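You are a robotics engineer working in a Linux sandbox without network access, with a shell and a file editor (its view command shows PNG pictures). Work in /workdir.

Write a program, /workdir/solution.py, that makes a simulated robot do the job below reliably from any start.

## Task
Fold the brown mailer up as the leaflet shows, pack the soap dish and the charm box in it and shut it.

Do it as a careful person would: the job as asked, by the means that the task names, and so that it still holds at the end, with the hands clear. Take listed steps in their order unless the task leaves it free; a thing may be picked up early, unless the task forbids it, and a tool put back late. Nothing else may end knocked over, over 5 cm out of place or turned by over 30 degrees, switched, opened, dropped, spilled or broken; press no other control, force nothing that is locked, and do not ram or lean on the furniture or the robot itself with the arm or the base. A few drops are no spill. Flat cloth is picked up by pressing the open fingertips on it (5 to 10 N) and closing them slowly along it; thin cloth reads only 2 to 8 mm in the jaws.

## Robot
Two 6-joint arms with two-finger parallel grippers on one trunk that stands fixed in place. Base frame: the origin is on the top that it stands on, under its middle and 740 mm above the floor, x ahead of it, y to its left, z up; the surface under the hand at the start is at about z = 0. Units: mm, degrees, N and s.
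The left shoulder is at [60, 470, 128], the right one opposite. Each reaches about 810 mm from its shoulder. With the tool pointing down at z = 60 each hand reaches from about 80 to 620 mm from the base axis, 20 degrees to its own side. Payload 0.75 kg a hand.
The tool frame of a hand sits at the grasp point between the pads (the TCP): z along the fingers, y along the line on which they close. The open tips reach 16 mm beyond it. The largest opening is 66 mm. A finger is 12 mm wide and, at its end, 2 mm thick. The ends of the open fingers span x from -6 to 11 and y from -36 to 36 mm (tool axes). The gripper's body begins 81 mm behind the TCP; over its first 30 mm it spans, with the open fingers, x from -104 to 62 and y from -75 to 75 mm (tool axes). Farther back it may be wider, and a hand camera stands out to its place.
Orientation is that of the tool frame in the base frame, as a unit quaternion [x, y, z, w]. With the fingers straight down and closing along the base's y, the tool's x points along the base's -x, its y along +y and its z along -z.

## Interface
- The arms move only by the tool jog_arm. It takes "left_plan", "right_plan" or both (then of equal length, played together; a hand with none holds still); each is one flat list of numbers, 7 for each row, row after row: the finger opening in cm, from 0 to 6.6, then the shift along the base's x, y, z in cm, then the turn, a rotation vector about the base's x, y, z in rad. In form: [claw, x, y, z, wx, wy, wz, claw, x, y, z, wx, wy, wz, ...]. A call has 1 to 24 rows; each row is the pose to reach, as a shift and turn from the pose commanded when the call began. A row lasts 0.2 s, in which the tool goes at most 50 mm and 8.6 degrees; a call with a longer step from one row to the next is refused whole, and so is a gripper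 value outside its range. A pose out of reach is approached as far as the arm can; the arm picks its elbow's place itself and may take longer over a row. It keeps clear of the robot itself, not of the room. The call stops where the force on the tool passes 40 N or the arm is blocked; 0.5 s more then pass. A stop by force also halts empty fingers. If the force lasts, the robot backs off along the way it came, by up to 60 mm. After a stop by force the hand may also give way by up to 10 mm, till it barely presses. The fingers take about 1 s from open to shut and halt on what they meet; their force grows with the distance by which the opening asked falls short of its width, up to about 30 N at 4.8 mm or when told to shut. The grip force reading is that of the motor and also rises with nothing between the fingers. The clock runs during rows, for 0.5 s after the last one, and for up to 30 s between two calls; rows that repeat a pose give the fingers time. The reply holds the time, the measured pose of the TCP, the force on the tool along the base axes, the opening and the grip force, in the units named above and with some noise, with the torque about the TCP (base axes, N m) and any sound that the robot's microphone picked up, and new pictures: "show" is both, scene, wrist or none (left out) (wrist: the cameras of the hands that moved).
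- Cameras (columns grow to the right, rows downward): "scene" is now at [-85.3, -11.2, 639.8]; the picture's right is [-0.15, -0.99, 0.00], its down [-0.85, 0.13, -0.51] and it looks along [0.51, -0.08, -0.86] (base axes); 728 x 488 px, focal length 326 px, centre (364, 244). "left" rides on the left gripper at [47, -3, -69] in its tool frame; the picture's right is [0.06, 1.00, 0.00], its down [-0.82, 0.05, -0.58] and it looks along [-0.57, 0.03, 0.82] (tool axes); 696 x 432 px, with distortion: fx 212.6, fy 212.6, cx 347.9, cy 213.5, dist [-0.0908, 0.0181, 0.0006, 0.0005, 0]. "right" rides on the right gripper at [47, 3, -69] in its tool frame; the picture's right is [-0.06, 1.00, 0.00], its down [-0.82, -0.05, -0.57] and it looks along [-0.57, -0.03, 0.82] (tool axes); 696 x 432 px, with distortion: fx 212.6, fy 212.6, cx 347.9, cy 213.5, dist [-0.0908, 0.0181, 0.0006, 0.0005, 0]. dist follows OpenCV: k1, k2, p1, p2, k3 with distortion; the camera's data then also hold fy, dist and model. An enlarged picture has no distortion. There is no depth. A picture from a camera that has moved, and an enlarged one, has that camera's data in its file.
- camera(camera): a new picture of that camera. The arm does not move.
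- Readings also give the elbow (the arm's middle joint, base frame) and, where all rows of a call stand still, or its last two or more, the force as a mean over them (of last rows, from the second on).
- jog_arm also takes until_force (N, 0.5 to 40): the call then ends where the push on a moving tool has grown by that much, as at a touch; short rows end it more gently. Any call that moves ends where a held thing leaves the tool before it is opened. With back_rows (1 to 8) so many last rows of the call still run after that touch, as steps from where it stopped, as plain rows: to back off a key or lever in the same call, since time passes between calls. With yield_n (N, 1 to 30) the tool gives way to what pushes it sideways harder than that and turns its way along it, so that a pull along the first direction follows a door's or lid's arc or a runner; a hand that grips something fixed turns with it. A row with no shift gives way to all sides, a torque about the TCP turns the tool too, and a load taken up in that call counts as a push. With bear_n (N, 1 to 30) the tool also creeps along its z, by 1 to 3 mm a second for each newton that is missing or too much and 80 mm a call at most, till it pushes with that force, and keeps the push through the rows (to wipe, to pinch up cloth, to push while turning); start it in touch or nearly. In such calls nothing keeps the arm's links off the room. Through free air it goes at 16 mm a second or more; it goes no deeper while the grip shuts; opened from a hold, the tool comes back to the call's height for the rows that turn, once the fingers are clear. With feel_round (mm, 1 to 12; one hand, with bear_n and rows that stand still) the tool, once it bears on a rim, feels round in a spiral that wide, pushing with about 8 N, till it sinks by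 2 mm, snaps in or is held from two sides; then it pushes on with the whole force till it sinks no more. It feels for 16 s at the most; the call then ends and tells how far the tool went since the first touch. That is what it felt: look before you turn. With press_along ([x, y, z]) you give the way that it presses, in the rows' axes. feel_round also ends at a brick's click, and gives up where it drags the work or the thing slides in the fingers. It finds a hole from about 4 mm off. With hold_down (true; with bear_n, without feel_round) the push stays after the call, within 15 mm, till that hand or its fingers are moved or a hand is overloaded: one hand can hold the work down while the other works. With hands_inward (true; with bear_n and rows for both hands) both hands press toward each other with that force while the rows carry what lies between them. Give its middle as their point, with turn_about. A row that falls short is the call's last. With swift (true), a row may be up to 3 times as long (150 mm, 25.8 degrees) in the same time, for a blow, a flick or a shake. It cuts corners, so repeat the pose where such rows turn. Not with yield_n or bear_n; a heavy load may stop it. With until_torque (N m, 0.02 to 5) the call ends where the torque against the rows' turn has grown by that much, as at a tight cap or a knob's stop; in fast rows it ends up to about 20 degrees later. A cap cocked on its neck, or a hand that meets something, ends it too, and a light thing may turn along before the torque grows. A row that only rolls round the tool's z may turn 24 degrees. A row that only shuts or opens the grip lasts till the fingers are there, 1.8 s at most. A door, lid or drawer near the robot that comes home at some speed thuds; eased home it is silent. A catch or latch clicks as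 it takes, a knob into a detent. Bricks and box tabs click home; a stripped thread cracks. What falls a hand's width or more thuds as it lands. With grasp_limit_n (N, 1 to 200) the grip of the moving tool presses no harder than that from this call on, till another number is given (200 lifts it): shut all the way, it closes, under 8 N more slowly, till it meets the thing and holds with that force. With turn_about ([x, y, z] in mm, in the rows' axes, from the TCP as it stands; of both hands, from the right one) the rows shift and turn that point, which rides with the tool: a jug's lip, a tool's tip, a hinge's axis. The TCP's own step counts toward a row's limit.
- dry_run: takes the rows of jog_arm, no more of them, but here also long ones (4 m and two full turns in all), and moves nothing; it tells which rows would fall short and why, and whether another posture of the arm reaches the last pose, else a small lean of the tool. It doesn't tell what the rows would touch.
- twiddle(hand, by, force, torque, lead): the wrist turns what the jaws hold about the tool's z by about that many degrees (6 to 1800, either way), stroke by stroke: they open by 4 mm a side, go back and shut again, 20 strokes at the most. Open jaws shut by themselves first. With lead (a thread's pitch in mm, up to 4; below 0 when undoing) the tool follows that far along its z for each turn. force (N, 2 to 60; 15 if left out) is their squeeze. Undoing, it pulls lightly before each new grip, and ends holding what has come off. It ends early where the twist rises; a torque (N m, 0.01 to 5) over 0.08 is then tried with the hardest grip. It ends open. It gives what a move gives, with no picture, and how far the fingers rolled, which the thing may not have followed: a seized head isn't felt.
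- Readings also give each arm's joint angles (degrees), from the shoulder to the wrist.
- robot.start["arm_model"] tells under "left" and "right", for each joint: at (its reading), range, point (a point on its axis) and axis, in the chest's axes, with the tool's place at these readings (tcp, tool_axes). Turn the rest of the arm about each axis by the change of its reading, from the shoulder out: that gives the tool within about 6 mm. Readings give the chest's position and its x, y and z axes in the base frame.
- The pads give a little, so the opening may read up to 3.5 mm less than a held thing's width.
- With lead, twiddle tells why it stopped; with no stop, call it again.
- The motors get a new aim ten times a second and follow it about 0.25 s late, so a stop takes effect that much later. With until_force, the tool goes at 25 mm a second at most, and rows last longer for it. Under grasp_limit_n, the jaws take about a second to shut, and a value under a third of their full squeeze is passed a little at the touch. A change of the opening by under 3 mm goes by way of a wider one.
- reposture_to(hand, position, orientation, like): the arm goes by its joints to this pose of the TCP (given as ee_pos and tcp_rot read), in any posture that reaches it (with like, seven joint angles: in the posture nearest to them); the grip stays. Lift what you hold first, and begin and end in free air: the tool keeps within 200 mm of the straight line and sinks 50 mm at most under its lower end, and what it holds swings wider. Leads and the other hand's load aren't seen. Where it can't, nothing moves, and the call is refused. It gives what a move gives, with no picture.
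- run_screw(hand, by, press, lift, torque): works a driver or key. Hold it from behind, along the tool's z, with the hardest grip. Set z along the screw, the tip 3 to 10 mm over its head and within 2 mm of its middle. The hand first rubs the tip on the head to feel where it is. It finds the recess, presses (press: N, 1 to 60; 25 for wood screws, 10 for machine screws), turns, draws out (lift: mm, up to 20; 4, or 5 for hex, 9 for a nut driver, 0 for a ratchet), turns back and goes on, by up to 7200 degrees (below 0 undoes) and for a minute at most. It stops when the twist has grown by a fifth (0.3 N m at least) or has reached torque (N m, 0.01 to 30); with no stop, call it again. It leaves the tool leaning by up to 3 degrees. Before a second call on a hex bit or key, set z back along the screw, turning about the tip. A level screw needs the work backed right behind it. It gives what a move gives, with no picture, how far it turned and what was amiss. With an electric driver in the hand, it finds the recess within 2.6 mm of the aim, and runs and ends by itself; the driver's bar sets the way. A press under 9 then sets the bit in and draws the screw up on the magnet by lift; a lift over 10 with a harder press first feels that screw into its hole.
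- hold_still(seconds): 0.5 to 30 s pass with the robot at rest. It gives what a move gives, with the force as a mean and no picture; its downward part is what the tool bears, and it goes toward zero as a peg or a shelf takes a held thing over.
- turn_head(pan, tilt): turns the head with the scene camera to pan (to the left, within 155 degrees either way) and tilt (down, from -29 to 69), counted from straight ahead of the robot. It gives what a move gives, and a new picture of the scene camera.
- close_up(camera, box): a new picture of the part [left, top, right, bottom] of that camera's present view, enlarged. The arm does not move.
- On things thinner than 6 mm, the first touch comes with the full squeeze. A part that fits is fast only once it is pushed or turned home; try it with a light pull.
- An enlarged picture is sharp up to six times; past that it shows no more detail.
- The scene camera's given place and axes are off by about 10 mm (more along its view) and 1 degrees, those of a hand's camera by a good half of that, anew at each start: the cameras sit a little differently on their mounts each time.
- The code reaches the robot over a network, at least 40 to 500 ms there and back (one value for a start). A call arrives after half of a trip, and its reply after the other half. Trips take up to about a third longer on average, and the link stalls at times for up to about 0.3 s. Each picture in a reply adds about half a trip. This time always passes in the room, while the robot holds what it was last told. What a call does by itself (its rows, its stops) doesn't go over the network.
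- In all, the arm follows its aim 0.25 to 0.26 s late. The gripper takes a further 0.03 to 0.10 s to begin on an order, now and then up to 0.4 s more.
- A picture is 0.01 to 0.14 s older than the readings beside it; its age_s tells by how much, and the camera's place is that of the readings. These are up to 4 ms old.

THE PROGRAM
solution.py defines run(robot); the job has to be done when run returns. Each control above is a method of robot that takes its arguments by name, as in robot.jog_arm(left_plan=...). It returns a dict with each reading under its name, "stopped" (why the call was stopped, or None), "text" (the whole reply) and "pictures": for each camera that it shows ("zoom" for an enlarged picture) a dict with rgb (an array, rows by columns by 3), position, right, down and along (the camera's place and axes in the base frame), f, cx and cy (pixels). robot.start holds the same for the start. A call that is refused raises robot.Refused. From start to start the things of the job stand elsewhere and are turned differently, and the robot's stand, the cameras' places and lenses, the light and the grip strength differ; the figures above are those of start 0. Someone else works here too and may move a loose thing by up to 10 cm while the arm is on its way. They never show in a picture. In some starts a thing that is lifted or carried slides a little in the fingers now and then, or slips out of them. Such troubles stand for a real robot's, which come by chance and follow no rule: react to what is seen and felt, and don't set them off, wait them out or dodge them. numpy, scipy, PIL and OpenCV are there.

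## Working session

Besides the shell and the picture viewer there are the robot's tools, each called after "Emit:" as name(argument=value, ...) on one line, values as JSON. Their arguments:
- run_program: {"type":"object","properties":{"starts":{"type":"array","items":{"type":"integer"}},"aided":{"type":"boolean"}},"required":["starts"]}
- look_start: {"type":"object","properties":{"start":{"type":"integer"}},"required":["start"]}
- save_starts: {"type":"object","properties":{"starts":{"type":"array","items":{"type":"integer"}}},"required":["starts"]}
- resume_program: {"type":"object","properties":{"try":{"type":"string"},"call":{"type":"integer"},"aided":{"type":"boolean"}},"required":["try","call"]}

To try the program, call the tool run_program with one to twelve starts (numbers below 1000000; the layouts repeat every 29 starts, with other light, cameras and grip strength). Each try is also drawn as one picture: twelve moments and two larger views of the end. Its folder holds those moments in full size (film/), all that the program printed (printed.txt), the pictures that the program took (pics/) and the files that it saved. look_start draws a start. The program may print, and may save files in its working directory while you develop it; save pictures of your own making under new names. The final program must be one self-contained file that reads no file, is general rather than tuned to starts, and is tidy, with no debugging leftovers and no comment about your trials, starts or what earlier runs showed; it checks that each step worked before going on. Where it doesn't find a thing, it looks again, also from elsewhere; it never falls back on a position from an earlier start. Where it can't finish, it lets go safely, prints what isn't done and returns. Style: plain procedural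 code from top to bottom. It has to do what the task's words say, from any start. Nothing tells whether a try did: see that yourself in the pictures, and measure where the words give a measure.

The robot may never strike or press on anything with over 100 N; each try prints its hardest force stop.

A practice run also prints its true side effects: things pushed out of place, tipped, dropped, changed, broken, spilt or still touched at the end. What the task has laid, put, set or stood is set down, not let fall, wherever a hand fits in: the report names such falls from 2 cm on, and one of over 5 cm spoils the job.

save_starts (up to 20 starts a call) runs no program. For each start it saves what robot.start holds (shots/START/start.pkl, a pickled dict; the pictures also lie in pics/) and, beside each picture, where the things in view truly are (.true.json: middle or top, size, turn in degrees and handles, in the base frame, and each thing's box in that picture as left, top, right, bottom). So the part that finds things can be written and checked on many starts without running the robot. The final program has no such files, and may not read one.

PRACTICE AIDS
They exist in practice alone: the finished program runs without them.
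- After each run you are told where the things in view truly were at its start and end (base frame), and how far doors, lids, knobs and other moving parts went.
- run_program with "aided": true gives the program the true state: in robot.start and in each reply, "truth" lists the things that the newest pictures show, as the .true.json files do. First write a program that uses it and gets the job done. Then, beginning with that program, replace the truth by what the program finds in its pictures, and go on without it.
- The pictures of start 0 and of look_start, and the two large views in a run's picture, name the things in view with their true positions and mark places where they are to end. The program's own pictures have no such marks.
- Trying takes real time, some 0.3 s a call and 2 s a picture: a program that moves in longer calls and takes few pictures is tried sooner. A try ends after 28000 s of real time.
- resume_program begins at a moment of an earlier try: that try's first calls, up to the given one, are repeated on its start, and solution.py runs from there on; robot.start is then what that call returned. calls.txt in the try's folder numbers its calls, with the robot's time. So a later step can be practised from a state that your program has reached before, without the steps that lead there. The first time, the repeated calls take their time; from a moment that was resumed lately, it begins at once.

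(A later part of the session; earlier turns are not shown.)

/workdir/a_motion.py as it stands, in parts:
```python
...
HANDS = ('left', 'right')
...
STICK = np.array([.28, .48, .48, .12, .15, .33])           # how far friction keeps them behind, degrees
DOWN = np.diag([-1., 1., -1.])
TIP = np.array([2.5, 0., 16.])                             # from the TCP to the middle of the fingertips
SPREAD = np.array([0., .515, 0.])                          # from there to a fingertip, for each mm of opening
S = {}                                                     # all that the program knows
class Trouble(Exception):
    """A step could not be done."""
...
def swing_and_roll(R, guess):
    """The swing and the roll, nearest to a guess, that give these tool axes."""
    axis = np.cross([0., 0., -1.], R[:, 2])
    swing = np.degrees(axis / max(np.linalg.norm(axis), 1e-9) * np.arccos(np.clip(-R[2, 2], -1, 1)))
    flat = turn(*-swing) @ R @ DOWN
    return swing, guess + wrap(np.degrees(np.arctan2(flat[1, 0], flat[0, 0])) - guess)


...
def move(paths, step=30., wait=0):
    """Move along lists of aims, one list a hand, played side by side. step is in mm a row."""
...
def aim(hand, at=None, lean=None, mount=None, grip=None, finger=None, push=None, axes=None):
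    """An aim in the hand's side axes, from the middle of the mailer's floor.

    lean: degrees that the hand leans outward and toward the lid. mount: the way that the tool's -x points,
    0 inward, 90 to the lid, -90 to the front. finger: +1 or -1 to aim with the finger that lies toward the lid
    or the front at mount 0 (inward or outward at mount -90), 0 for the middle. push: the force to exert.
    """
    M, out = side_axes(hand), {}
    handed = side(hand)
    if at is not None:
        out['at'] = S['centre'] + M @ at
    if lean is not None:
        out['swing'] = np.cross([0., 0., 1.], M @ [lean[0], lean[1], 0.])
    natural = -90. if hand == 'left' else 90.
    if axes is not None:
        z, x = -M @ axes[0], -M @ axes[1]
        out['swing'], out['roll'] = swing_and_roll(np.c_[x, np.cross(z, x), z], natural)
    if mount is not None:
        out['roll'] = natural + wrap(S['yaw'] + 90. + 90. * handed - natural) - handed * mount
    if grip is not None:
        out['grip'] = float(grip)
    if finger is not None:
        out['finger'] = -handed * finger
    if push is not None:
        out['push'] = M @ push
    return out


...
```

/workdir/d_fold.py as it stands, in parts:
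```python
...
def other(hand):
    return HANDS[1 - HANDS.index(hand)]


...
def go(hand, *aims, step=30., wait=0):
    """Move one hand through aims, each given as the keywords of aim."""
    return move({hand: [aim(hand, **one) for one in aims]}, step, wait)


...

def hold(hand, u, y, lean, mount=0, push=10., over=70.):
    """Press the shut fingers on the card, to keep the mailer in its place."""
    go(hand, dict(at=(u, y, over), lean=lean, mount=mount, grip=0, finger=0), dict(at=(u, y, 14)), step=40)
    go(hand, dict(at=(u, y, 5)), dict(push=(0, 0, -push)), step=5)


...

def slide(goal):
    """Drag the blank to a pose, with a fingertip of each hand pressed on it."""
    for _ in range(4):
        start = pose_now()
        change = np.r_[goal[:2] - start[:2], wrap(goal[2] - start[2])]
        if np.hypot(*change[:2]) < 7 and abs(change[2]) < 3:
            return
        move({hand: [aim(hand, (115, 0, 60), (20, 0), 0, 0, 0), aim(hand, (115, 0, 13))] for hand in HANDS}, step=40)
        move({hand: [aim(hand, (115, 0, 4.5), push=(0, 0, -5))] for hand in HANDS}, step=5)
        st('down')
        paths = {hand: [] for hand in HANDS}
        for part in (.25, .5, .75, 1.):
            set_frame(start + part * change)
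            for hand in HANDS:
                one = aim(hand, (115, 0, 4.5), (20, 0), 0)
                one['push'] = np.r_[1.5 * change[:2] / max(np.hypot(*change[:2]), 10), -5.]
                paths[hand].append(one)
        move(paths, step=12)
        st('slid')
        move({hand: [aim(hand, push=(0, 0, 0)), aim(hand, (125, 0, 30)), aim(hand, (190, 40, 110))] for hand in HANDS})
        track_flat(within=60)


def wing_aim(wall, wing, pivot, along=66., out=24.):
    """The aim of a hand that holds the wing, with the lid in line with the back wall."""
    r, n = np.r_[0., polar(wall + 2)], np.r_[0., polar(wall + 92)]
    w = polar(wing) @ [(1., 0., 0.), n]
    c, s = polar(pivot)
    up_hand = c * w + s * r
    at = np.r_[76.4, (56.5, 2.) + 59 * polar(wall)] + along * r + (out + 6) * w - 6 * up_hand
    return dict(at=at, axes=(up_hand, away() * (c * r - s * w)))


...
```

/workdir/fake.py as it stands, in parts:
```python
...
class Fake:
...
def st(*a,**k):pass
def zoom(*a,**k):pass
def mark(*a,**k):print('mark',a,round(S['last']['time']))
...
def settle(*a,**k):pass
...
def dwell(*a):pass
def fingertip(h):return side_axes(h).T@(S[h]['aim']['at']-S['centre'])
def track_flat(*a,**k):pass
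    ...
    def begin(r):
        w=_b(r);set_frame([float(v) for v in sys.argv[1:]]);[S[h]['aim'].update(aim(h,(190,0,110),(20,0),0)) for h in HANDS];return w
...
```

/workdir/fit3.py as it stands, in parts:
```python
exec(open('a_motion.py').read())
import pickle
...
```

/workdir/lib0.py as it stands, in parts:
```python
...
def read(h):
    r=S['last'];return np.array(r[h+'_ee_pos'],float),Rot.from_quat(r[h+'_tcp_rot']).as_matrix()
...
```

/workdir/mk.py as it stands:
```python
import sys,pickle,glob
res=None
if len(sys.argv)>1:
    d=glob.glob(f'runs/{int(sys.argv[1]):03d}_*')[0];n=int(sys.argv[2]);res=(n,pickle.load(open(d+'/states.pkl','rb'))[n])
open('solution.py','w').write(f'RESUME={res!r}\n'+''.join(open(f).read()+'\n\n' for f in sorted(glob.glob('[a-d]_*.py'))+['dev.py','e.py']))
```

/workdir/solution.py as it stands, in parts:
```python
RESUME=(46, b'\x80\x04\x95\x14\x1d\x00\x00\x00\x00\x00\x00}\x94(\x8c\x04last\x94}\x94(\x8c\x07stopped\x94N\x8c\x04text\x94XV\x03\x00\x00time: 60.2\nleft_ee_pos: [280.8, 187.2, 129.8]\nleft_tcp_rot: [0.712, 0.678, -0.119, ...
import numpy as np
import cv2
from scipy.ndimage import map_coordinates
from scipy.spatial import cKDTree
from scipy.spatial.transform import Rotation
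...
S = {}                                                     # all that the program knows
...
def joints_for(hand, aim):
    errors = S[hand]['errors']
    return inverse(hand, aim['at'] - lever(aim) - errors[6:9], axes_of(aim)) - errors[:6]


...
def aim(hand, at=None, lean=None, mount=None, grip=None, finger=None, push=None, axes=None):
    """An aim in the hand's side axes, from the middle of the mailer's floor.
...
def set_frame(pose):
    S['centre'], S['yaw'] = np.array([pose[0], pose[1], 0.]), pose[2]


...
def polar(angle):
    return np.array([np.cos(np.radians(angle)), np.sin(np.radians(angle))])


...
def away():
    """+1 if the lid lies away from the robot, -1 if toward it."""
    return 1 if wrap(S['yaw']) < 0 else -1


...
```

```bash
cd /workdir; ls runs | tail -12; ls runs/043_start16 runs/043_start16/pics | head -60; cat runs/043_start16/printed.txt | tail -30; cat t9.py; cat m.py; cat lib.py
```

```text
034_start16
035_start16
036_start16
037_start16
038_start16
039_start16
040_start16
041_start16
042_start16
043_start16
044_start16
045_start16
runs/043_start16:
calls.txt
film
film.png
pics
printed.txt
solution.py
states.pkl

runs/043_start16/pics:
061_scene.json
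061_scene.png
066_scene.json
066_scene.png
072_scene.json
072_scene.png
074_scene.json
074_scene.png
076_scene.json
076_scene.png
082_scene.json
082_scene.png
084_scene.json
084_scene.png
086_scene.json
086_scene.png
088_scene.json
088_scene.png
090_scene.json
090_scene.png
092_scene.json
092_scene.png
093_scene.json
093_scene.png
094_zoom.json
094_zoom.png
100_scene.json
100_scene.png
102_scene.json
102_scene.png
104_scene.json
104_scene.png
105_scene.json
105_scene.png
106_zoom.json
106_zoom.png
108_scene.json
108_scene.png
110_scene.json
110_scene.png
114_scene.json
114_scene.png
118_scene.json
118_scene.png
120_scene.json
120_scene.png
122_scene.json
122_scene.png
124_scene.json
124_scene.png
  35 l[109.1 181.2  17.5] F[ 2.9  0.1 -2.5] r[ 24.8 152.    4.7] F[ 2.2 -0.2 17.7] rlwg=38 [(325, 2, 2, 90.0, 0)]
  46 l[101.  181.3  19.6] F[ 4.2  1.3 -0.3] r[ 24.8 152.    4.7] F[ 3.5  0.9 17.5] rlwg=47 [(325, 2, 2, 90.0, 0)]
  55 l[ 93.5 181.5  19.9] F[ 5.6  1.4 -0.2] r[ 24.7 152.    4.7] F[ 1.6  0.6 18. ] rlwg=57 [(325, 2, 2, 90.0, 0)]
  grip l[ 92.9 181.9  20.3] F[-1.1 -0.3  0.6] r[ 24.8 152.    4.7] F[ 3.8 -0.2 18.5] rlwg=56 [(325, 2, 2, 90.0, 0)]
1.7 33.2
MARK 79 gripped t 103.1
[ 0.6  4.8 -4.2] 2.2 [-0.07, 0.14, -0.36]
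  (15, 2, 54) l[ 92.1 175.4  50.2] F[-0.3  0.3 -4.5] r[51.3  9.5  6.1] F[ 1.1  1.2 17.8] bw=11 low=3 rlwg=52 [(326, 4, 5, 90.0, 2)]
[-0.7  9.4 -5. ] 2.2 [-0.2, 0.12, -0.42]
  (35, 4, 48) l[ 93.  152.6  84.4] F[ 1.4  3.4 -2. ] r[51.3  9.6  5.8] F[ 2.1  0.1 18.1] bw=28 low=2 l=6 rlwg=49 [(325, 4, 4, 91.0, 2)]
[-1.4  7.5 -2.6] 2.2 [-0.2, 0.15, -0.35]
  (60, 5, 38) l[ 95.9 106.3 112.9] F[7.8 5.4 2. ] r[51.6  9.1  5. ] F[ 2.5  1.1 18. ] bw=56 l=8 rlwg=42 [(324, 4, 2, 92.0, 0)]
[0.1 1.4 0.4] 1.7 [-0.31, 0.06, -0.28]
  (85, 5, 22) l[101.3  54.  122.5] F[8.7 5.6 4.1] r[52.3  8.6  5.1] F[ 3.7  1.  21.1] bw=85 llwg=-4 l=5 rlwg=26 [(325, 3, 2, 92.0, 0)]
[ 0.7 -0.8  0.2] 1.7 [-0.27, 0.13, -0.16]
  (85, 0, 0) l[103.6  67.  121.8] F[2.  1.9 1.6] r[52.9  7.7  5.1] F[ 2.6  1.3 17.3] bw=84 l=3 rlwg=2 [(327, 3, 2, 91.0, 0)]
   WARN left ['limit'] [-64.  -9. 126.   0.  24. 171.] at [101.1  76.4 120.8]
   WARN left ['limit', 'jump'] [ -64.   -9.  127.    2.   23. -174.] at [101.   76.9 120.8]
   | stopped in row 11 (left hand): the held thing left the tool; the commanded pose is now the measured one
[0. 0. 0.] 0.2 [-0.01, -0.08, -0.04]
  (85, 0, -22) l[104.9  74.4 115.2] F[ 0.2 -0.7 -0.4] r[56.9 -9.   5.4] F[0.4 0.4 4.1] bw=37 l=-15 rlwg=57 [(377, -8, 2, 62.0, 0)]
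[-0.4 -6.9  2.1] 0.2 [0.02, -0.04, -0.06]
  (85, 0, 0) l[102.5  60.1 123.7] F[ 0.7  0.7 -0.2] r[56.8 -9.1  5.8] F[-0.2  0.5 -0.1] bw=37 l=-15 rlwg=57 [(377, -8, 2, 62.0, 0)]
[ 1.7 -6.7  0. ] 0.2 [0.0, 0.03, -0.03]
  (95, -15, 0) l[104.6  55.2 121. ] F[-1.1 -1.8 -0.5] r[56.8 -9.1  5.8] F[0.2 0.1 0.5] bw=37 l=-15 rlwg=57 [(377, -8, 2, 62.0, 0)]
[ 3.2 -6.5 -0.5] 0.2 [-0.02, 0.03, -0.01]
  (105, -30, 0) l[106.2  50.5 117.5] F[-1.6 -1.8  0.5] r[56.8 -9.1  5.8] F[ 0.5 -0.3 -0.6] bw=37 l=-15 rlwg=57 [(377, -8, 2, 62.0, 0)]
[ 2.8 -5.2 -0.7] 0.2 [0.03, 0.01, -0.02]
  (115, -45, 0) l[105.8  47.2 112.2] F[-1.6 -0.9 -0.3] r[56.7 -9.1  5.8] F[0.7 0.5 0.1] bw=37 l=-15 rlwg=57 [(377, -8, 2, 62.0, 0)]
MARK 105 over t 135.6
src=open('solution.py').read();exec(compile(src,'solution.py','exec'))
S.update(pickle.loads(RESUME[1]))
for pose in((323,0,90),(115,0,-90),(200,0,-90)):
  set_frame(pose);h='left'
  for sg in(1,-1):
        print(pose,sg)
        for b,l,e,al in((0,0,82,-10),(0,0,55,-10),(15,2,54,5),(35,4,48,25),(60,5,38,42),(85,5,22,52),(110,2,8,58),(132,0,2,60)):
            p,ax=wing_frame(b,l,e,62,24.6,al)
            a={**S[h]['aim'],**aim(h,at=p,axes=(ax[0],sg*ax[1]),grip=0)}
            print('',b,joints_for(h,a)[[0,3,4,5]].round(0),end='')
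        print()
import sys
from PIL import Image, ImageDraw
def mont(out, files, cols=2, w=None):
    ims=[Image.open(f).convert('RGB') for f in files]
    if w: ims=[i.resize((w,int(i.height*w/i.width)),Image.LANCZOS) for i in ims]
    W=max(i.width for i in ims);H=max(i.height for i in ims)
    rows=(len(ims)+cols-1)//cols
    M=Image.new('RGB',(W*cols,H*rows))
    for k,i in enumerate(ims):
        ImageDraw.Draw(i).text((3,3),'/'.join(files[k].split('/')[-3:]),fill=(255,255,0))
        M.paste(i,((k%cols)*W,(k//cols)*H))
    M.save(out)
if __name__=='__main__':
    mont(sys.argv[1],sys.argv[4:],int(sys.argv[2]),int(sys.argv[3]) or None)
import glob,pickle,json,sys
for f in sorted(glob.glob('/workdir/[a-d]_*.py')): exec(compile(open(f).read(),f,'exec'))
from PIL import Image
np.set_printoptions(precision=2,suppress=True,linewidth=200)
def load(f):
    d=json.load(open(f[:-4]+'.json'));d['rgb']=np.array(Image.open(f).convert('RGB'));return d
def draw_outline(pic,view,pose,pts=None,k=1):
    im=cv2.resize(np.uint8(np.clip(pic['rgb'],0,255)),None,fx=k,fy=k,interpolation=cv2.INTER_CUBIC).copy()
    P=np.array(HALF+[(-x,y) for x,y in HALF[::-1]]);P=np.vstack([np.linspace(a,b,6) for a,b in zip(P,np.roll(P,-1,0))])
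    W=np.c_[P,np.full(len(P),3.)]@turn(z=pose[2]).T+[pose[0],pose[1],0]
    uv=project(pic,view,W);ok=((W-view[0])@view[1][:,2]>20)&(np.abs(uv).max(1)<2000)
    for a,b,o in zip(uv,np.roll(uv,-1,0),ok&np.roll(ok,-1)):
        if o: cv2.line(im,tuple(np.int32(((a+.5)*k-.5)*16)),tuple(np.int32(((b+.5)*k-.5)*16)),(0,0,255),1,cv2.LINE_AA,4)
    if pts is not None:
        for u,v in pts: im[int(round((v+.5)*k-.5)),int(round((u+.5)*k-.5))]=(255,0,0)
    return im
def grid(ims,cols,out='/workdir/v/a.png'):
    H=max(i.shape[0] for i in ims);W=max(i.shape[1] for i in ims)
    M=np.zeros((H*((len(ims)+cols-1)//cols),W*cols,3),np.uint8)
    for k,i in enumerate(ims): M[k//cols*H:k//cols*H+i.shape[0],k%cols*W:k%cols*W+i.shape[1]]=i
    Image.fromarray(M).save(out)
def wb(p,g=None): return {**p,'rgb':p['rgb']*(grey_gains(p['rgb']) if g is None else g)}
```

View /workdir/start0/pics/000_scene.png

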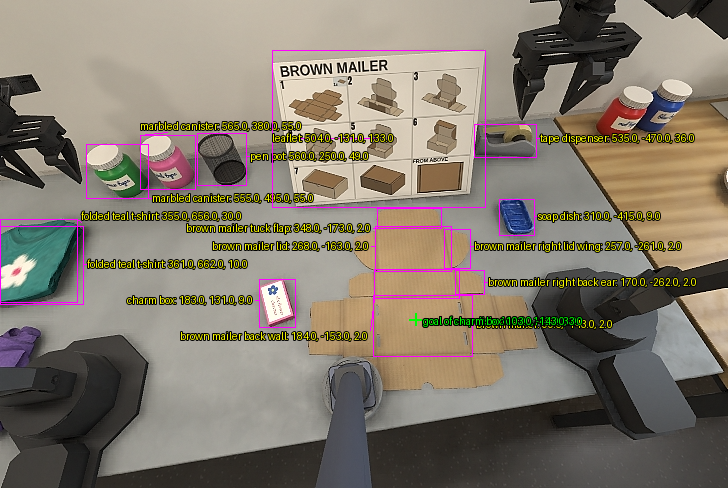

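View /workdir/runs/043_start16/film.png

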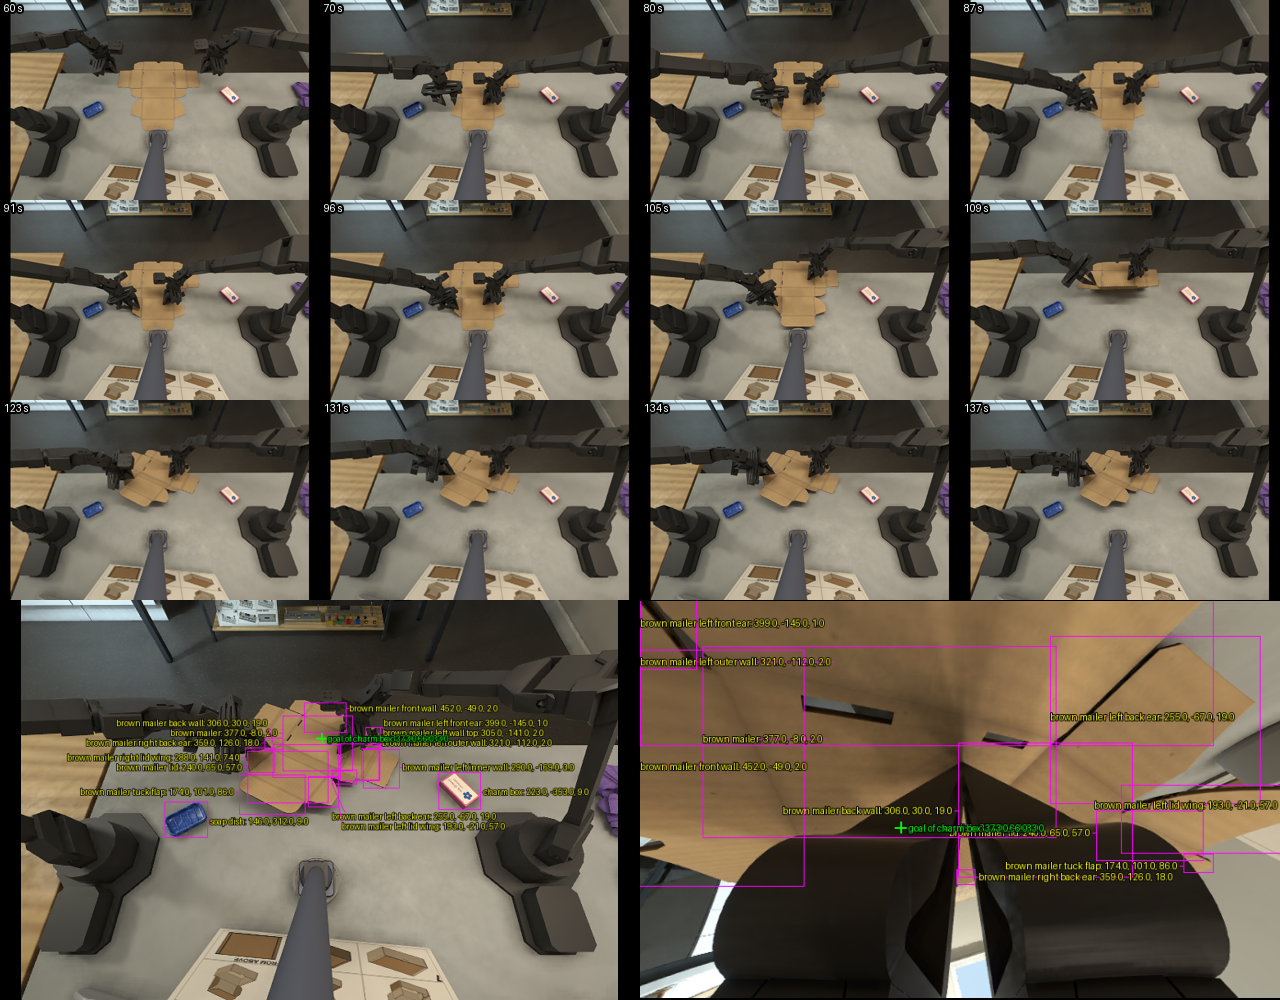

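```bash
cd /workdir; python3 m.py v/a.png 2 728 runs/043_start16/pics/088_scene.png runs/043_start16/pics/094_zoom.png shots/16/pics/*scene.png shots/7/pics/*scene.png; ls shots/16/pics
```

```text
000_left.json
000_left.png
000_left.true.json
000_right.json
000_right.png
000_right.true.json
000_scene.json
000_scene.png
000_scene.true.json
```

View /workdir/v/a.png

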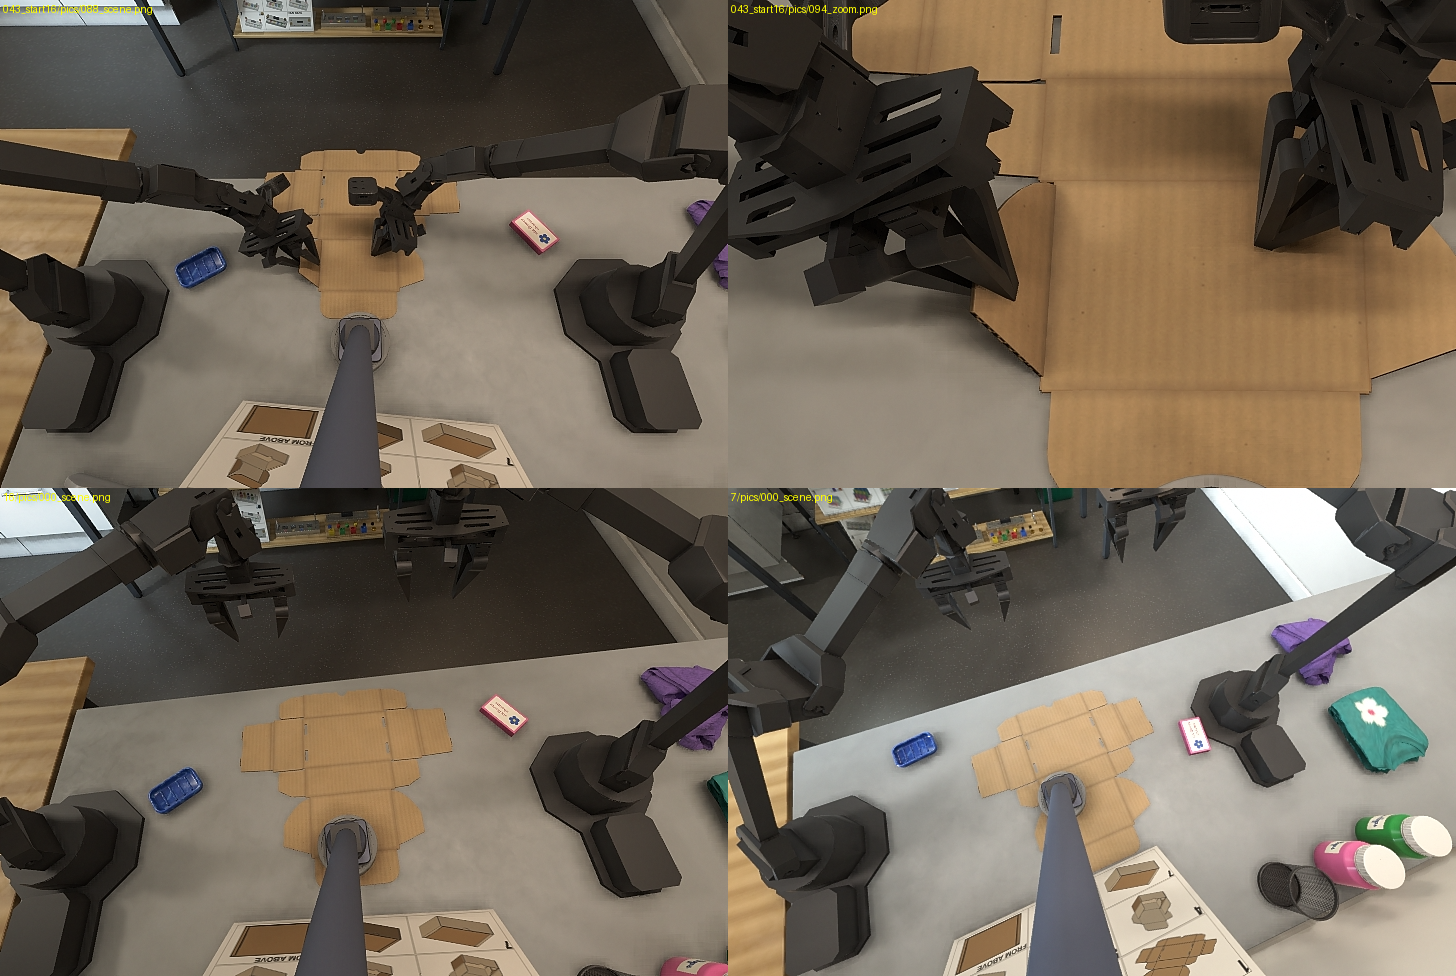

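```bash
cd /workdir; cat > t9.py <<'E'
src=open('solution.py').read();exec(compile(src,'solution.py','exec'))
S.update(pickle.loads(RESUME[1]))
def wa(wall,wing,pivot,sg,along=66.,out=24.):
    r, n = np.r_[0., polar(wall + 2)], np.r_[0., polar(wall + 92)]
    w = polar(wing) @ [(1., 0., 0.), n]
    c, s = polar(pivot)
    up_hand = c * w + s * r
    at = np.r_[76.4, (56.5, 2.) + 59 * polar(wall)] + along * r + (out + 6) * w - 6 * up_hand
    return dict(at=at, axes=(up_hand, sg * (c * r - s * w)))
for pose in((323,0,90),(115,0,-90)):
  set_frame(pose);h='left'
  for sg in(1,-1):
        print(pose,sg)
        for b,e,al in((0,82,10*away()),(0,52,12*away()),(15,50,8),(35,45,25),(60,36,42),(85,22,52),(110,8,58),(135,0,60),(135,20,60),(135,40,75),(135,0,40)):
            a={**S[h]['aim'],**aim(h,**wa(b,e,al,sg),grip=0)}
            print('',b,joints_for(h,a)[[3,4,5]].round(0),end='')
        print()
E
python3 t9.py
```

```text
(323, 0, 90) 1
 0 [-18.  52. 122.] 0 [ -73.   29. -175.] 15 [-64.  20. 163.] 35 [-49.  25. 135.] 60 [-40.  38. 110.] 85 [-42.  53.  92.] 110 [-44.  70.  73.] 135 [-50.  89.  59.] 135 [-54. 100.  76.] 135 [-46. 116.  85.] 135 [-67.  77.  73.]
(323, 0, 90) -1
 0 [-18.  52. -58.] 0 [-73.  29.   5.] 15 [-64.  21. -16.] 35 [-50.  25. -43.] 60 [-41.  38. -69.] 85 [-42.  52. -87.] 110 [ -44.   70. -106.] 135 [ -50.   89. -121.] 135 [ -53.   99. -104.] 135 [-45. 116. -94.] 135 [ -67.   76. -106.]
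(115, 0, -90) 1
 0 [-13.  60. -44.] 0 [-56.  42.   6.] 15 [-59.  22.  11.] 35 [-49.  27.  13.] 60 [-29.  28.   8.] 85 [ 4. 25. -9.] 110 [ 47.  34. -38.] 135 [ 70.  55. -56.] 135 [ 73.  66. -82.] 135 [ 57.  76. -89.] 135 [104.  47. -85.]
(115, 0, -90) -1
 0 [-13.  60. 135.] 0 [ -57.   41. -174.] 15 [ -59.   22. -168.] 35 [ -49.   26. -167.] 60 [ -29.   27. -172.] 85 [  5.  24. 171.] 110 [ 47.  34. 142.] 135 [ 70.  55. 123.] 135 [73. 65. 97.] 135 [57. 75. 91.] 135 [105.  47.  94.]
```

```bash
cd /workdir; python3 fake.py; cat runs/045_start16/printed.txt | cut -c1-200 | tail -22; diff runs/045_start16/solution.py solution.py | cut -c1-150 | head
```

```text
   held True 1.4210854715202004e-14
mark ('gripped',) 94
   WARN left ['limit'] [-33.  29.  85. -48.  84. 173.] at [103.3 -18.3  94.1]
   WARN left ['limit', 'jump'] [ -33.   30.   84.  -48.   84. -176.] at [103.3 -19.4  93.3]
   WARN left ['limit'] [ -41.   11.  102.  -40.   63. -173.] at [103.3  21.3 115.2]
   WARN left ['limit', 'jump'] [-41.  11. 103. -40.  62. 181.] at [103.3  22.1 115.3]
mark ('back wall',) 147
time 146.60000000000005
   held True -0.8370411108074833
  grip l[ 93.8 180.3  19.1] F[-1.7 -1.4  2.6] r[ 25.1 151.6   4.1] F[ 1.9 -0.6 17.3] rlwg=52 [(325, 2, 2, 90.0, 0)]
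MARK 66 gripped t 99.0
  15 l[ 92.7 177.2  51.6] F[-5.   1.3 -2.5] r[120.    7.6   4. ] F[-0.4  2.6 20.4] bw=2 lbe=8 low=9 l=2 rlwg=41 tf=-4 [(326, 2, 16, 90.0, 9)]
  35 l[ 92.1 155.1  88.1] F[-2.4  3.4 -2.4] r[119.    6.7   3.9] F[-3.1  0.9 18.4] bw=14 lbe=8 low=10 l=14 rlwg=37 [(330, 2, 17, 88.0, 10)]
  60 l[ 95.7 110.9 113.6] F[ 2.1  4.5 -0.7] r[119.    4.1   4.1] F[-3.3 -1.7 17.9] bw=10 lbe=13 low=15 l=47 rlwg=24 [(343, 0, 24, 83.0, 15)]
  85 l[ 98.4  61.1 121.8] F[2.9 5.1 0.6] r[120.4   1.8   3.8] F[-2.  -1.8 17.3] bw=9 lbe=15 low=16 l=76 rlwg=9 [(359, -5, 27, 76.0, 17)]
  110 l[100.3  12.  111.4] F[ 2.   4.6 -0.2] r[120.9   0.9   3.9] F[-1.7 -2.1 16.5] lbe=13 low=15 l=106 rlwg=-3 [(371, -9, 24, 70.0, 15)]
   WARN left ['limit'] [-33.  29.  85. -48.  84. 173.] at [103.3 -18.3  94.1]
   WARN left ['limit', 'jump'] [ -33.   30.   84.  -48.   84. -176.] at [103.3 -19.4  93.3]
   | stopped in row 16 (right hand): the force on the tool passed its limit at 46 N (the readings are from after the stop); the commanded pose is now the measured one
  132 l[133.2 -55.2 100.8] F[-0.1 -2.6  1.2] r[126.3  -3.4  13.4] F[4.5 1.6 7. ] bw=6 lbe=8 lfe=-6 llwg=18 low=25 l=-36 rlwg=27 tf=14 [(422, -66, 50, 36.0, 28)]
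  dwelt l[133.5 -55.4 100.9] F[-0.7 -1.2  0.6] r[125.8  -3.1  14.3] F[2.3 1.9 4.5] bw=6 lbe=8 lfe=-6 llwg=17 low=25 l=-36 rlwg=27 tf=14 [(422, -65, 50, 36.0, 28)]
   WARN left ['limit'] [-32.  20.  94. -45.  74. 168.] at [119.4 -23.3 106.9]
   WARN left ['limit', 'jump'] [ -34.   19.   95.  -44.   72. -176.] at [116.2 -15.9 108.2]
   WARN left ['limit'] [ -34.   18.   95.  -44.   72. -171.] at [115.1 -13.5 108.7]
   | left hand out of reach, approached as far as the arm can: row 15 (row 15: joint 6 at its end (1 is at the shoulder); short by 2.0 mm and 4.0 degrees)
  back l[110.  -32.6 148.3] F[ 2.6 -4.  27.5] r[114.5   4.4  24.9] F[-0.9  4.6 10.9] fw=4 lbe=8 lfe=-16 liw=8 low=28 lwt=11 l=-112 rlwg=26 tf=82 [(377, -40, 100, 44.0, 50)]
   WARN left ['limit'] [-31.  16.  93. -49.  72. 171.] at [110.  -32.6 148.3]
  free l[161.7  72.8 119. ] F[-1.2 -1.3  0.6] r[124.4  -4.1  15.3] F[-0.5 -0.7  2.3] bw=3 lbe=8 lfe=-5 llwg=35 low=6 l=-45 rlwg=18 tf=46 [(358, 0, 13, 70.0, 16)]
  done l[203.5  21.2  93.5] F[ 1.4  1.7 -0.8] r[211.3  -7.2 116.1] F[-0.3  0.  -2. ]  [(269, 247, -735, 102.0, 179)]
MARK 93 back wall t 160.4
```

```bash
cd /workdir; python3 - <<'E'
s=open('a_motion.py').read()
s=s.replace("swing_and_roll(np.c_[x, np.cross(z, x), z], natural)","swing_and_roll(np.c_[x, np.cross(z, x), z], natural / 2)")
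s=s.replace("DOWN = np.diag([-1., 1., -1.])\n","DOWN = np.diag([-1., 1., -1.])\nUP = np.array([0., 0., 1.])\n")
open('a_motion.py','w').write(s)
s=open('d_fold.py').read()
head=s[:s.index('def hold(')]
slide=s[s.index('def slide('):s.index('def wing_aim(')]
new=head+'''def hold(hand, u, y, lean, mount=0, push=12., over=70.):
    """Press the shut fingers on the card, to keep the mailer in its place."""
    go(hand, dict(at=(u, y, over), lean=lean, mount=mount, grip=0, finger=0), dict(at=(u, y, 14)), step=40)
    go(hand, dict(at=(u, y, 5)), dict(push=(0, 0, -push)), step=5)


def unhold(hand, by=(0, 0, 65)):
    go(hand, dict(push=(0, 0, 0)), dict(at=fingertip(hand) + by))


'''+slide+'''def flap_at(hinge, out, mount, length):
    """A flat flap: a point of its hinge, the way out to its edge, and the way along the hinge that a hand faces."""
    return dict(root=np.r_[hinge, 2.], out=np.r_[out, 0.], mount=np.r_[mount, 0.], length=length)


def ray(flap, angle):
    return polar(angle) @ [flap['out'], UP]


def posture(flap, angle, skew):
    """The axes of a hand that lies in the flap's plane at this angle, skewed along the hinge."""
    c, s = polar(skew)
    return c * ray(flap, angle) + s * flap['mount'], c * flap['mount'] - s * ray(flap, angle)


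def pry(hand, flap, skew, angle=38., press=5.):
    """Bend a flat flap up a little: press a finger's pad on its edge and carry the edge along its arc."""
    root, out, radius = flap['root'] - .5 * UP, flap['out'], flap['length'] + .5
    before = root + (radius + 7) * out
    go(hand, dict(at=before + 50 * UP, axes=posture(flap, 82, skew), grip=40, finger=-np.cross(flap['mount'], out)[2]))
    for _ in range(3):
        go(hand, dict(at=before + 10 * UP), step=40)
        settle(hand)
        go(hand, dict(at=before, push=-4 * UP), dict(at=root + radius * out, push=-3 * UP),
           dict(push=-press * out - 2 * UP), step=4)
        st('edge')
        radius = np.clip((fingertip(hand) - root) @ out, radius - 3, radius + 3)
        go(hand, *[dict(at=root + radius * ray(flap, a), push=.5 * ray(flap, a + 90) - press * ray(flap, a))
                   for a in np.linspace(0, angle, 5)[1:]], step=3)
        st('arc')
        held = (fingertip(hand) - root) @ ray(flap, angle) > radius - 2.5
        print('   held', held, (fingertip(hand) - root) @ ray(flap, angle) - radius)
        go(hand, dict(at=root + (radius + 10) * ray(flap, angle), push=(0, 0, 0)), dict(at=before + 6 * out + 30 * UP))
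        if held:
            return
    raise Trouble('a flap could not be lifted from the table')


def take(hand, flap, skew):
    """Pry a flat flap up, slip a finger under it and grip it, at about 52 degrees."""
    root, out, length = flap['root'], flap['out'], flap['length']
    pry(hand, flap, skew)
    go(hand, dict(at=root + (length + 13) * out + 8 * UP, axes=posture(flap, 52, skew), grip=30))
    settle(hand)
    st('pried')
    go(hand, dict(at=root + (length + 7) * out, push=-2 * UP))
    go(hand, *[dict(at=root + length * ray(flap, a) - under * ray(flap, 52), push=-out)
               for a, under in ((12, 10), (22, 12), (34, 16), (43, 21), (50, 26))], step=5)
    go(hand, dict(grip=0, push=(0, 0, 0)), wait=3)
    st('grip')
    if S['last'][hand + '_width'] < 1:
        raise Trouble('a flap could not be gripped')


def raise_front_wall(hand):
    """Take the front wall and bend it so far over that it stays up."""
    helper, wall = other(hand), flap_at((55, -56.5), (0, -1), (-1, 0), 59.5)
    hold(helper, 70, 30, (40, 0), 90 * away())
    take(hand, wall, -10)
    mark('front gripped')

    def swung(angle, force):
        return dict(at=wall['root'] + 33 * ray(wall, angle), axes=posture(wall, angle, -10), finger=0,
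                    push=force * ray(wall, angle + 90))
    go(hand, *[swung(angle, angle / 50) for angle in (65, 80, 95, 110, 125, 140)], step=8)
    st('over')
    dwell(20)
    st('dwelt')
    go(hand, *[swung(angle, 0) for angle in (120, 105, 90)], dict(grip=36), step=8)
    st('open')
    go(hand, dict(at=(55, -56, 90)))
    unhold(helper)


def wing_aim(wall, wing, pivot, along=66., out=24.):
    """The aim of a hand that holds the wing, with the lid in line with the back wall."""
    r, n = np.r_[0., polar(wall + 2)], np.r_[0., polar(wall + 92)]
    w = polar(wing) @ [(1., 0., 0.), n]
    c, s = polar(pivot)
    up_hand = c * w + s * r
    at = np.r_[76.4, (56.5, 2.) + 59 * polar(wall)] + along * r + (out + 6) * w - 6 * up_hand
    return dict(at=at, axes=(up_hand, away() * (c * r - s * w)))


def raise_back_wall(hand):
    """Take the lid by a wing and swing it, with the back wall, so far over that the wall stays up."""
    helper = other(hand)
    hold(helper, 25, 150, (25, -10), over=90)
    take(hand, flap_at((76.4, 181), (1, 0), (0, away()), 50.6), 11)
    unhold(helper, (0, 0, 80))
    hold(helper, 75, -5, (45, 0), 90 * away(), over=60)
    mark('gripped')

    def swung(wall, wing, pivot, down):
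        return dict(**wing_aim(wall, wing, pivot), finger=0,
                    push=(40 + 1.2 * wall) / 125 * np.r_[0, polar(wall + 90)] - down * np.r_[0, polar(wall)])
    for step in (15, 50, 8, 0), (35, 45, 25, 0), (60, 36, 42, 0), (80, 25, 50, 2), (97, 15, 55, 7):
        go(hand, swung(*step), step=12)
        st(step)
    unhold(helper, (90, 0, 70))
    for step in (115, 8, 58, 6), (138, 0, 60, 5):
        go(hand, swung(*step), step=12)
        st(step)
    dwell(20)
    st('dwelt')
    go(hand, swung(115, 0, 60, 4), dict(**wing_aim(88, 8, 55), push=-2 * UP), step=12)
    st('back')
    go(hand, dict(grip=30, push=(0, 0, 0)), wait=2)
    go(hand, wing_aim(88, 8, 55, along=100, out=80))
    st('free')
'''
open('d_fold.py','w').write(new)
E
cat > e.py <<'E'
def run(robot):
    robot=begin(robot)
    slide(np.array([228.,0,90]))
    mark('slid')
    raise_front_wall('left')
    move({h:[aim(h,(190,20,120),(20,0),0,0,0)] for h in HANDS})
    track_flat(lambda x,y:y>-55)
    st('done');mark('front wall')
    slide(np.array([323.,0,90]))
    mark('slid')
    raise_back_wall('left')
    move({h:[aim(h,(220,0,130),(20,0),0,0,0)] for h in HANDS})
    st('done');zoom((0,30,60),300);mark('back wall')
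E
python3 mk.py 28 21; python3 fake.py
```

```text
mark ('slid',) 39
   held True -2.842170943040401e-14
mark ('front gripped',) 65
mark ('front wall',) 81
mark ('slid',) 88
   held True 0.0
mark ('gripped',) 122
mark ('back wall',) 150
time 150.40000000000003
```

Emit:
resume_program(try="028_start16", call=21, aided=true)

```text
start 16: the program crashed; ended at 83 s after 33 calls; force stops 0; side effects: mailer is still touched; picture: runs/046_start16/film.png
truly, at the start (base frame, mm): brown mailer middle [215.0, -18.0, 2.0], turned 88.0 degrees; soap dish middle [146.0, 312.0, 9.0], turned -58.0 degrees; brown mailer inside top [211.0, -18.0, 3.0], turned 88.0 degrees; charm box middle [223.0, -353.0, 9.0], turned 34.0 degrees; brown mailer right front ear middle [303.0, 89.0, 2.0], turned to -0.0 degrees (shut 90.0, open 0.0); brown mailer right outer wall middle [219.0, 100.0, 2.0], turned to -0.0 degrees (shut 90.0, open 0.0); brown mailer right wall top middle [219.0, 132.0, 2.0], turned to 0.0 degrees (shut 90.0, open 0.0); brown mailer right inner wall middle [220.0, 165.0, 2.0], turned to 0.0 degrees (shut 90.0, open 0.0); brown mailer front wall middle [301.0, -21.0, 2.0], turned to 0.0 degrees (shut 90.0, open 0.0); brown mailer left front ear middle [296.0, -131.0, 2.0], turned to -0.0 degrees (shut 90.0, open 0.0); brown mailer right back ear middle [134.0, 94.0, 2.0], turned to 0.0 degrees (shut 90.0, open 0.0); brown mailer left wall top middle [211.0, -169.0, 2.0], turned to 0.0 degrees (shut 90.0, open 0.0); brown mailer left outer wall middle [212.0, -136.0, 2.0], turned to -0.0 degrees (shut 90.0, open 0.0); brown mailer left inner wall middle [210.0, -201.0, 2.0], turned to 0.0 degrees (shut 90.0, open 0.0); brown mailer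 back wall middle [129.0, -16.0, 2.0], turned to -0.0 degrees (shut 90.0, open 0.0); brown mailer left back ear middle [127.0, -126.0, 2.0], turned to 0.0 degrees (shut 90.0, open 0.0)
truly, at the end (base frame, mm): brown mailer middle [215.0, 4.0, 2.0], turned 99.0 degrees; soap dish middle [146.0, 312.0, 9.0], turned -58.0 degrees; brown mailer inside top [211.0, 4.0, 3.0], turned 99.0 degrees; charm box middle [223.0, -353.0, 9.0], turned 34.0 degrees; brown mailer left outer wall middle [233.0, -112.0, 2.0], turned to 0.0 degrees (shut 90.0, open 0.0); brown mailer left back ear middle [148.0, -117.0, 2.0], turned to 0.1 degrees (shut 90.0, open 0.0); brown mailer left wall top middle [238.0, -145.0, 2.0], turned to 0.6 degrees (shut 90.0, open 0.0); brown mailer front wall middle [300.0, 18.0, 2.0], turned to -0.0 degrees (shut 90.0, open 0.0); brown mailer back wall middle [130.0, -9.0, 2.0], turned to 0.0 degrees (shut 90.0, open 0.0); brown mailer left inner wall middle [243.0, -177.0, 2.0], turned to -0.0 degrees (shut 90.0, open 0.0); brown mailer right front ear middle [282.0, 126.0, 2.0], turned to 0.0 degrees (shut 90.0, open 0.0); brown mailer left front ear middle [316.0, -91.0, 2.0], turned to 0.1 degrees (shut 90.0, open 0.0); brown mailer left lid wing middle [61.0, -119.0, 2.0], turned to 0.1 degrees (shut 90.0, open 0.0); brown mailer lid middle [47.0, -22.0, 2.0], turned to -0.0 degrees (shut 90.0, open 0.0); brown mailer right outer wall middle [197.0, 121.0, 2.0], turned to 0.1 degrees (shut 90.0, open 0.0); brown mailer right wall top middle [192.0, 153.0, 2.0], turned to 0.2 degrees (shut 90.0, open 0.0)
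truly, parts that move: brown mailer right front ear turns from 90 (shut) to 0 (open) degrees: -0 at the start, -0 to -0 on the way, 0 at the end; brown mailer right outer wall turns from 90 (shut) to 0 (open) degrees: -0 at the start, -0 to 0.1 on the way, 0.1 at the end; brown mailer right wall top turns from 90 (shut) to 0 (open) degrees: 0 at the start, 0 to 0.3 on the way, 0.2 at the end; brown mailer right inner wall turns from 90 (shut) to 0 (open) degrees: 0 at the start, 0 to 0 on the way, -0 at the end; brown mailer front wall turns from 90 (shut) to 0 (open) degrees: 0 at the start, 0 to 0.1 on the way, -0 at the end; brown mailer left front ear turns from 90 (shut) to 0 (open) degrees: -0 at the start, -0 to 0.1 on the way, 0.1 at the end; brown mailer right back ear turns from 90 (shut) to 0 (open) degrees: 0 at the start, 0 to 0 on the way, 0 at the end; brown mailer left wall top turns from 90 (shut) to 0 (open) degrees: 0 at the start, 0 to 0.6 on the way, 0.6 at the end
  down l[119.1   0.5   3.8] F[ 5.1 -0.3 12.6] r[117.1   2.    3.6] F[ 7.   0.8 16.1]  [(215, -18, 2, 88.0, 0)]
  slid l[118.9  -0.6   4.3] F[-2.  -0.2  4.4] r[115.7   2.2   3.9] F[ 5.9  5.5 13.5]  [(229, -1, 2, 90.0, 0)]
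   track [228.3  -0.1  89.5] [ 0.3 -0.1 -0.5] 821 858
MARK 28 slid t 40.0
  edge l[  57.6 -114.7    0.6] F[ 0.6 -8.   1.1] r[71.3 30.3  2.4] F[-1.3 -1.2 16.3]  [(229, 0, 2, 90.0, 0)]
  arc l[ 48.8 -81.1  31.3] F[-2.8 -2.1 -0.9] r[70.7 32.7  2.2] F[-0.1  0.4 16.1]  [(217, 4, 2, 98.0, 0)]
   held False -20.480755649331904
  edge l[ 50.6 -99.9   0.7] F[ 0.3 -3.6  4. ] r[70.7 32.7  2.2] F[-1.6  0.8 15.4]  [(217, 4, 2, 98.0, 0)]
  arc l[ 48.2 -76.7  26.4] F[-2.1 -2.2 -0.3] r[70.6 32.9  2.1] F[-0.3  1.4 16.4]  [(215, 4, 2, 99.0, 0)]
   held False -23.95893755528859
  edge l[ 52.1 -99.7   0.6] F[-0.2 -3.7  3.8] r[70.6 32.8  2.1] F[-1.5 -0.8 15.4]  [(215, 4, 2, 99.0, 0)]
  arc l[ 51.2 -76.8  27.1] F[-2.1 -2.1  0.2] r[70.6 32.8  2.1] F[ 0.6  0.8 16.5]  [(215, 4, 2, 99.0, 0)]
   held False -20.49676766343007
Traceback (most recent call last):
  File "solution.py", line 786, in run
    raise_front_wall('left')
    ~~~~~~~~~~~~~~~~^^^^^^^^
  File "solution.py", line 685, in raise_front_wall
    take(hand, wall, -10)
    ~~~~^^^^^^^^^^^^^^^^^
  File "solution.py", line 668, in take
    pry(hand, flap, skew)
    ~~~^^^^^^^^^^^^^^^^^^
  File "solution.py", line 662, in pry
    raise Trouble('a flap could not be lifted from the table')
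<run_path>.Trouble: a flap could not be lifted from the table
```

```bash
cd /workdir; python3 - <<'E'
s=open('d_fold.py').read()
s=s.replace("flap_at((55, -56.5), (0, -1), (-1, 0), 59.5)\n    hold(helper, 70, 30, (40, 0), 90 * away())","flap_at((24, -56.5), (0, -1), (-1, 0), 59.5)\n    hold(helper, -10, 35, (40, 15), 90 * away())")
s=s.replace("    mark('front gripped')\n","    unhold(helper, (150, 30, 100))\n    mark('front gripped')\n")
s=s.replace("push=force * ray(wall, angle + 90))\n    go(hand, *[swung(angle, angle / 50)","push=-force * UP)\n    go(hand, *[swung(angle, 3)")
s=s.replace("swung(angle, 0) for angle in (120, 105, 90)], dict(grip=36), step=8)","swung(angle, 2) for angle in (120, 105, 90)], dict(grip=36, push=(0, 0, 0)), step=8)")
s=s.replace("    go(hand, dict(at=(55, -56, 90)))\n    unhold(helper)\n","    go(hand, dict(at=(35, -56, 90)))\n")
s=s.replace("(97, 15, 55, 7)","(97, 15, 55, 8)")
s=s.replace('''def unhold(hand, by=(0, 0, 65)):
    go(hand, dict(push=(0, 0, 0)), dict(at=fingertip(hand) + by))''','''def unhold(hand, by=(0, 0, 65)):
    at = fingertip(hand)
    go(hand, dict(push=(0, 0, 0)), dict(at=at + 15 * UP), dict(at=at + by))''')
open('d_fold.py','w').write(s)
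s=open('e.py').read()
s=s.replace("    slide(np.array([228.,0,90]))\n    mark('slid')\n","")
open('e.py','w').write(s)
E
python3 mk.py 46 28; python3 fake.py
```

```text
   WARN right ['singular'] [ 76.  15. 118. -41.   8. 112.] at [-10.  35.  42.]
   WARN right ['singular', 'jump'] [ 76.  18. 119. -87.   5. 158.] at [-10.  35.  14.]
   WARN right ['singular'] [ 76.  19. 119. -97.   5. 168.] at [-10.   35.    9.5]
   WARN right ['singular', 'limit'] [  76.   20.  119. -106.    5.  178.] at [-10.  35.   5.]
   held True 2.842170943040401e-14
   WARN right ['singular'] [ 76.   6. 129. -58.   6. 129.] at [40.  45.  48.3]
   WARN right ['singular'] [ 75.   0. 133. -44.   6. 114.] at [65.  50.  62.5]
mark ('front gripped',) 70
mark ('front wall',) 84
mark ('slid',) 91
   held True 0.0
mark ('gripped',) 125
mark ('back wall',) 154
time 153.60000000000008
```

```bash
cd /workdir; sed -i 's/hold(helper, -10, 35, (40, 15), 90 \* away())/hold(helper, -10, 35, (26, 8), 90 * away())/' d_fold.py; python3 mk.py 46 28; python3 fake.py
```

```text
   held True 2.842170943040401e-14
mark ('front gripped',) 69
mark ('front wall',) 82
mark ('slid',) 90
   held True 0.0
mark ('gripped',) 124
mark ('back wall',) 152
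time 152.4000000000001
```

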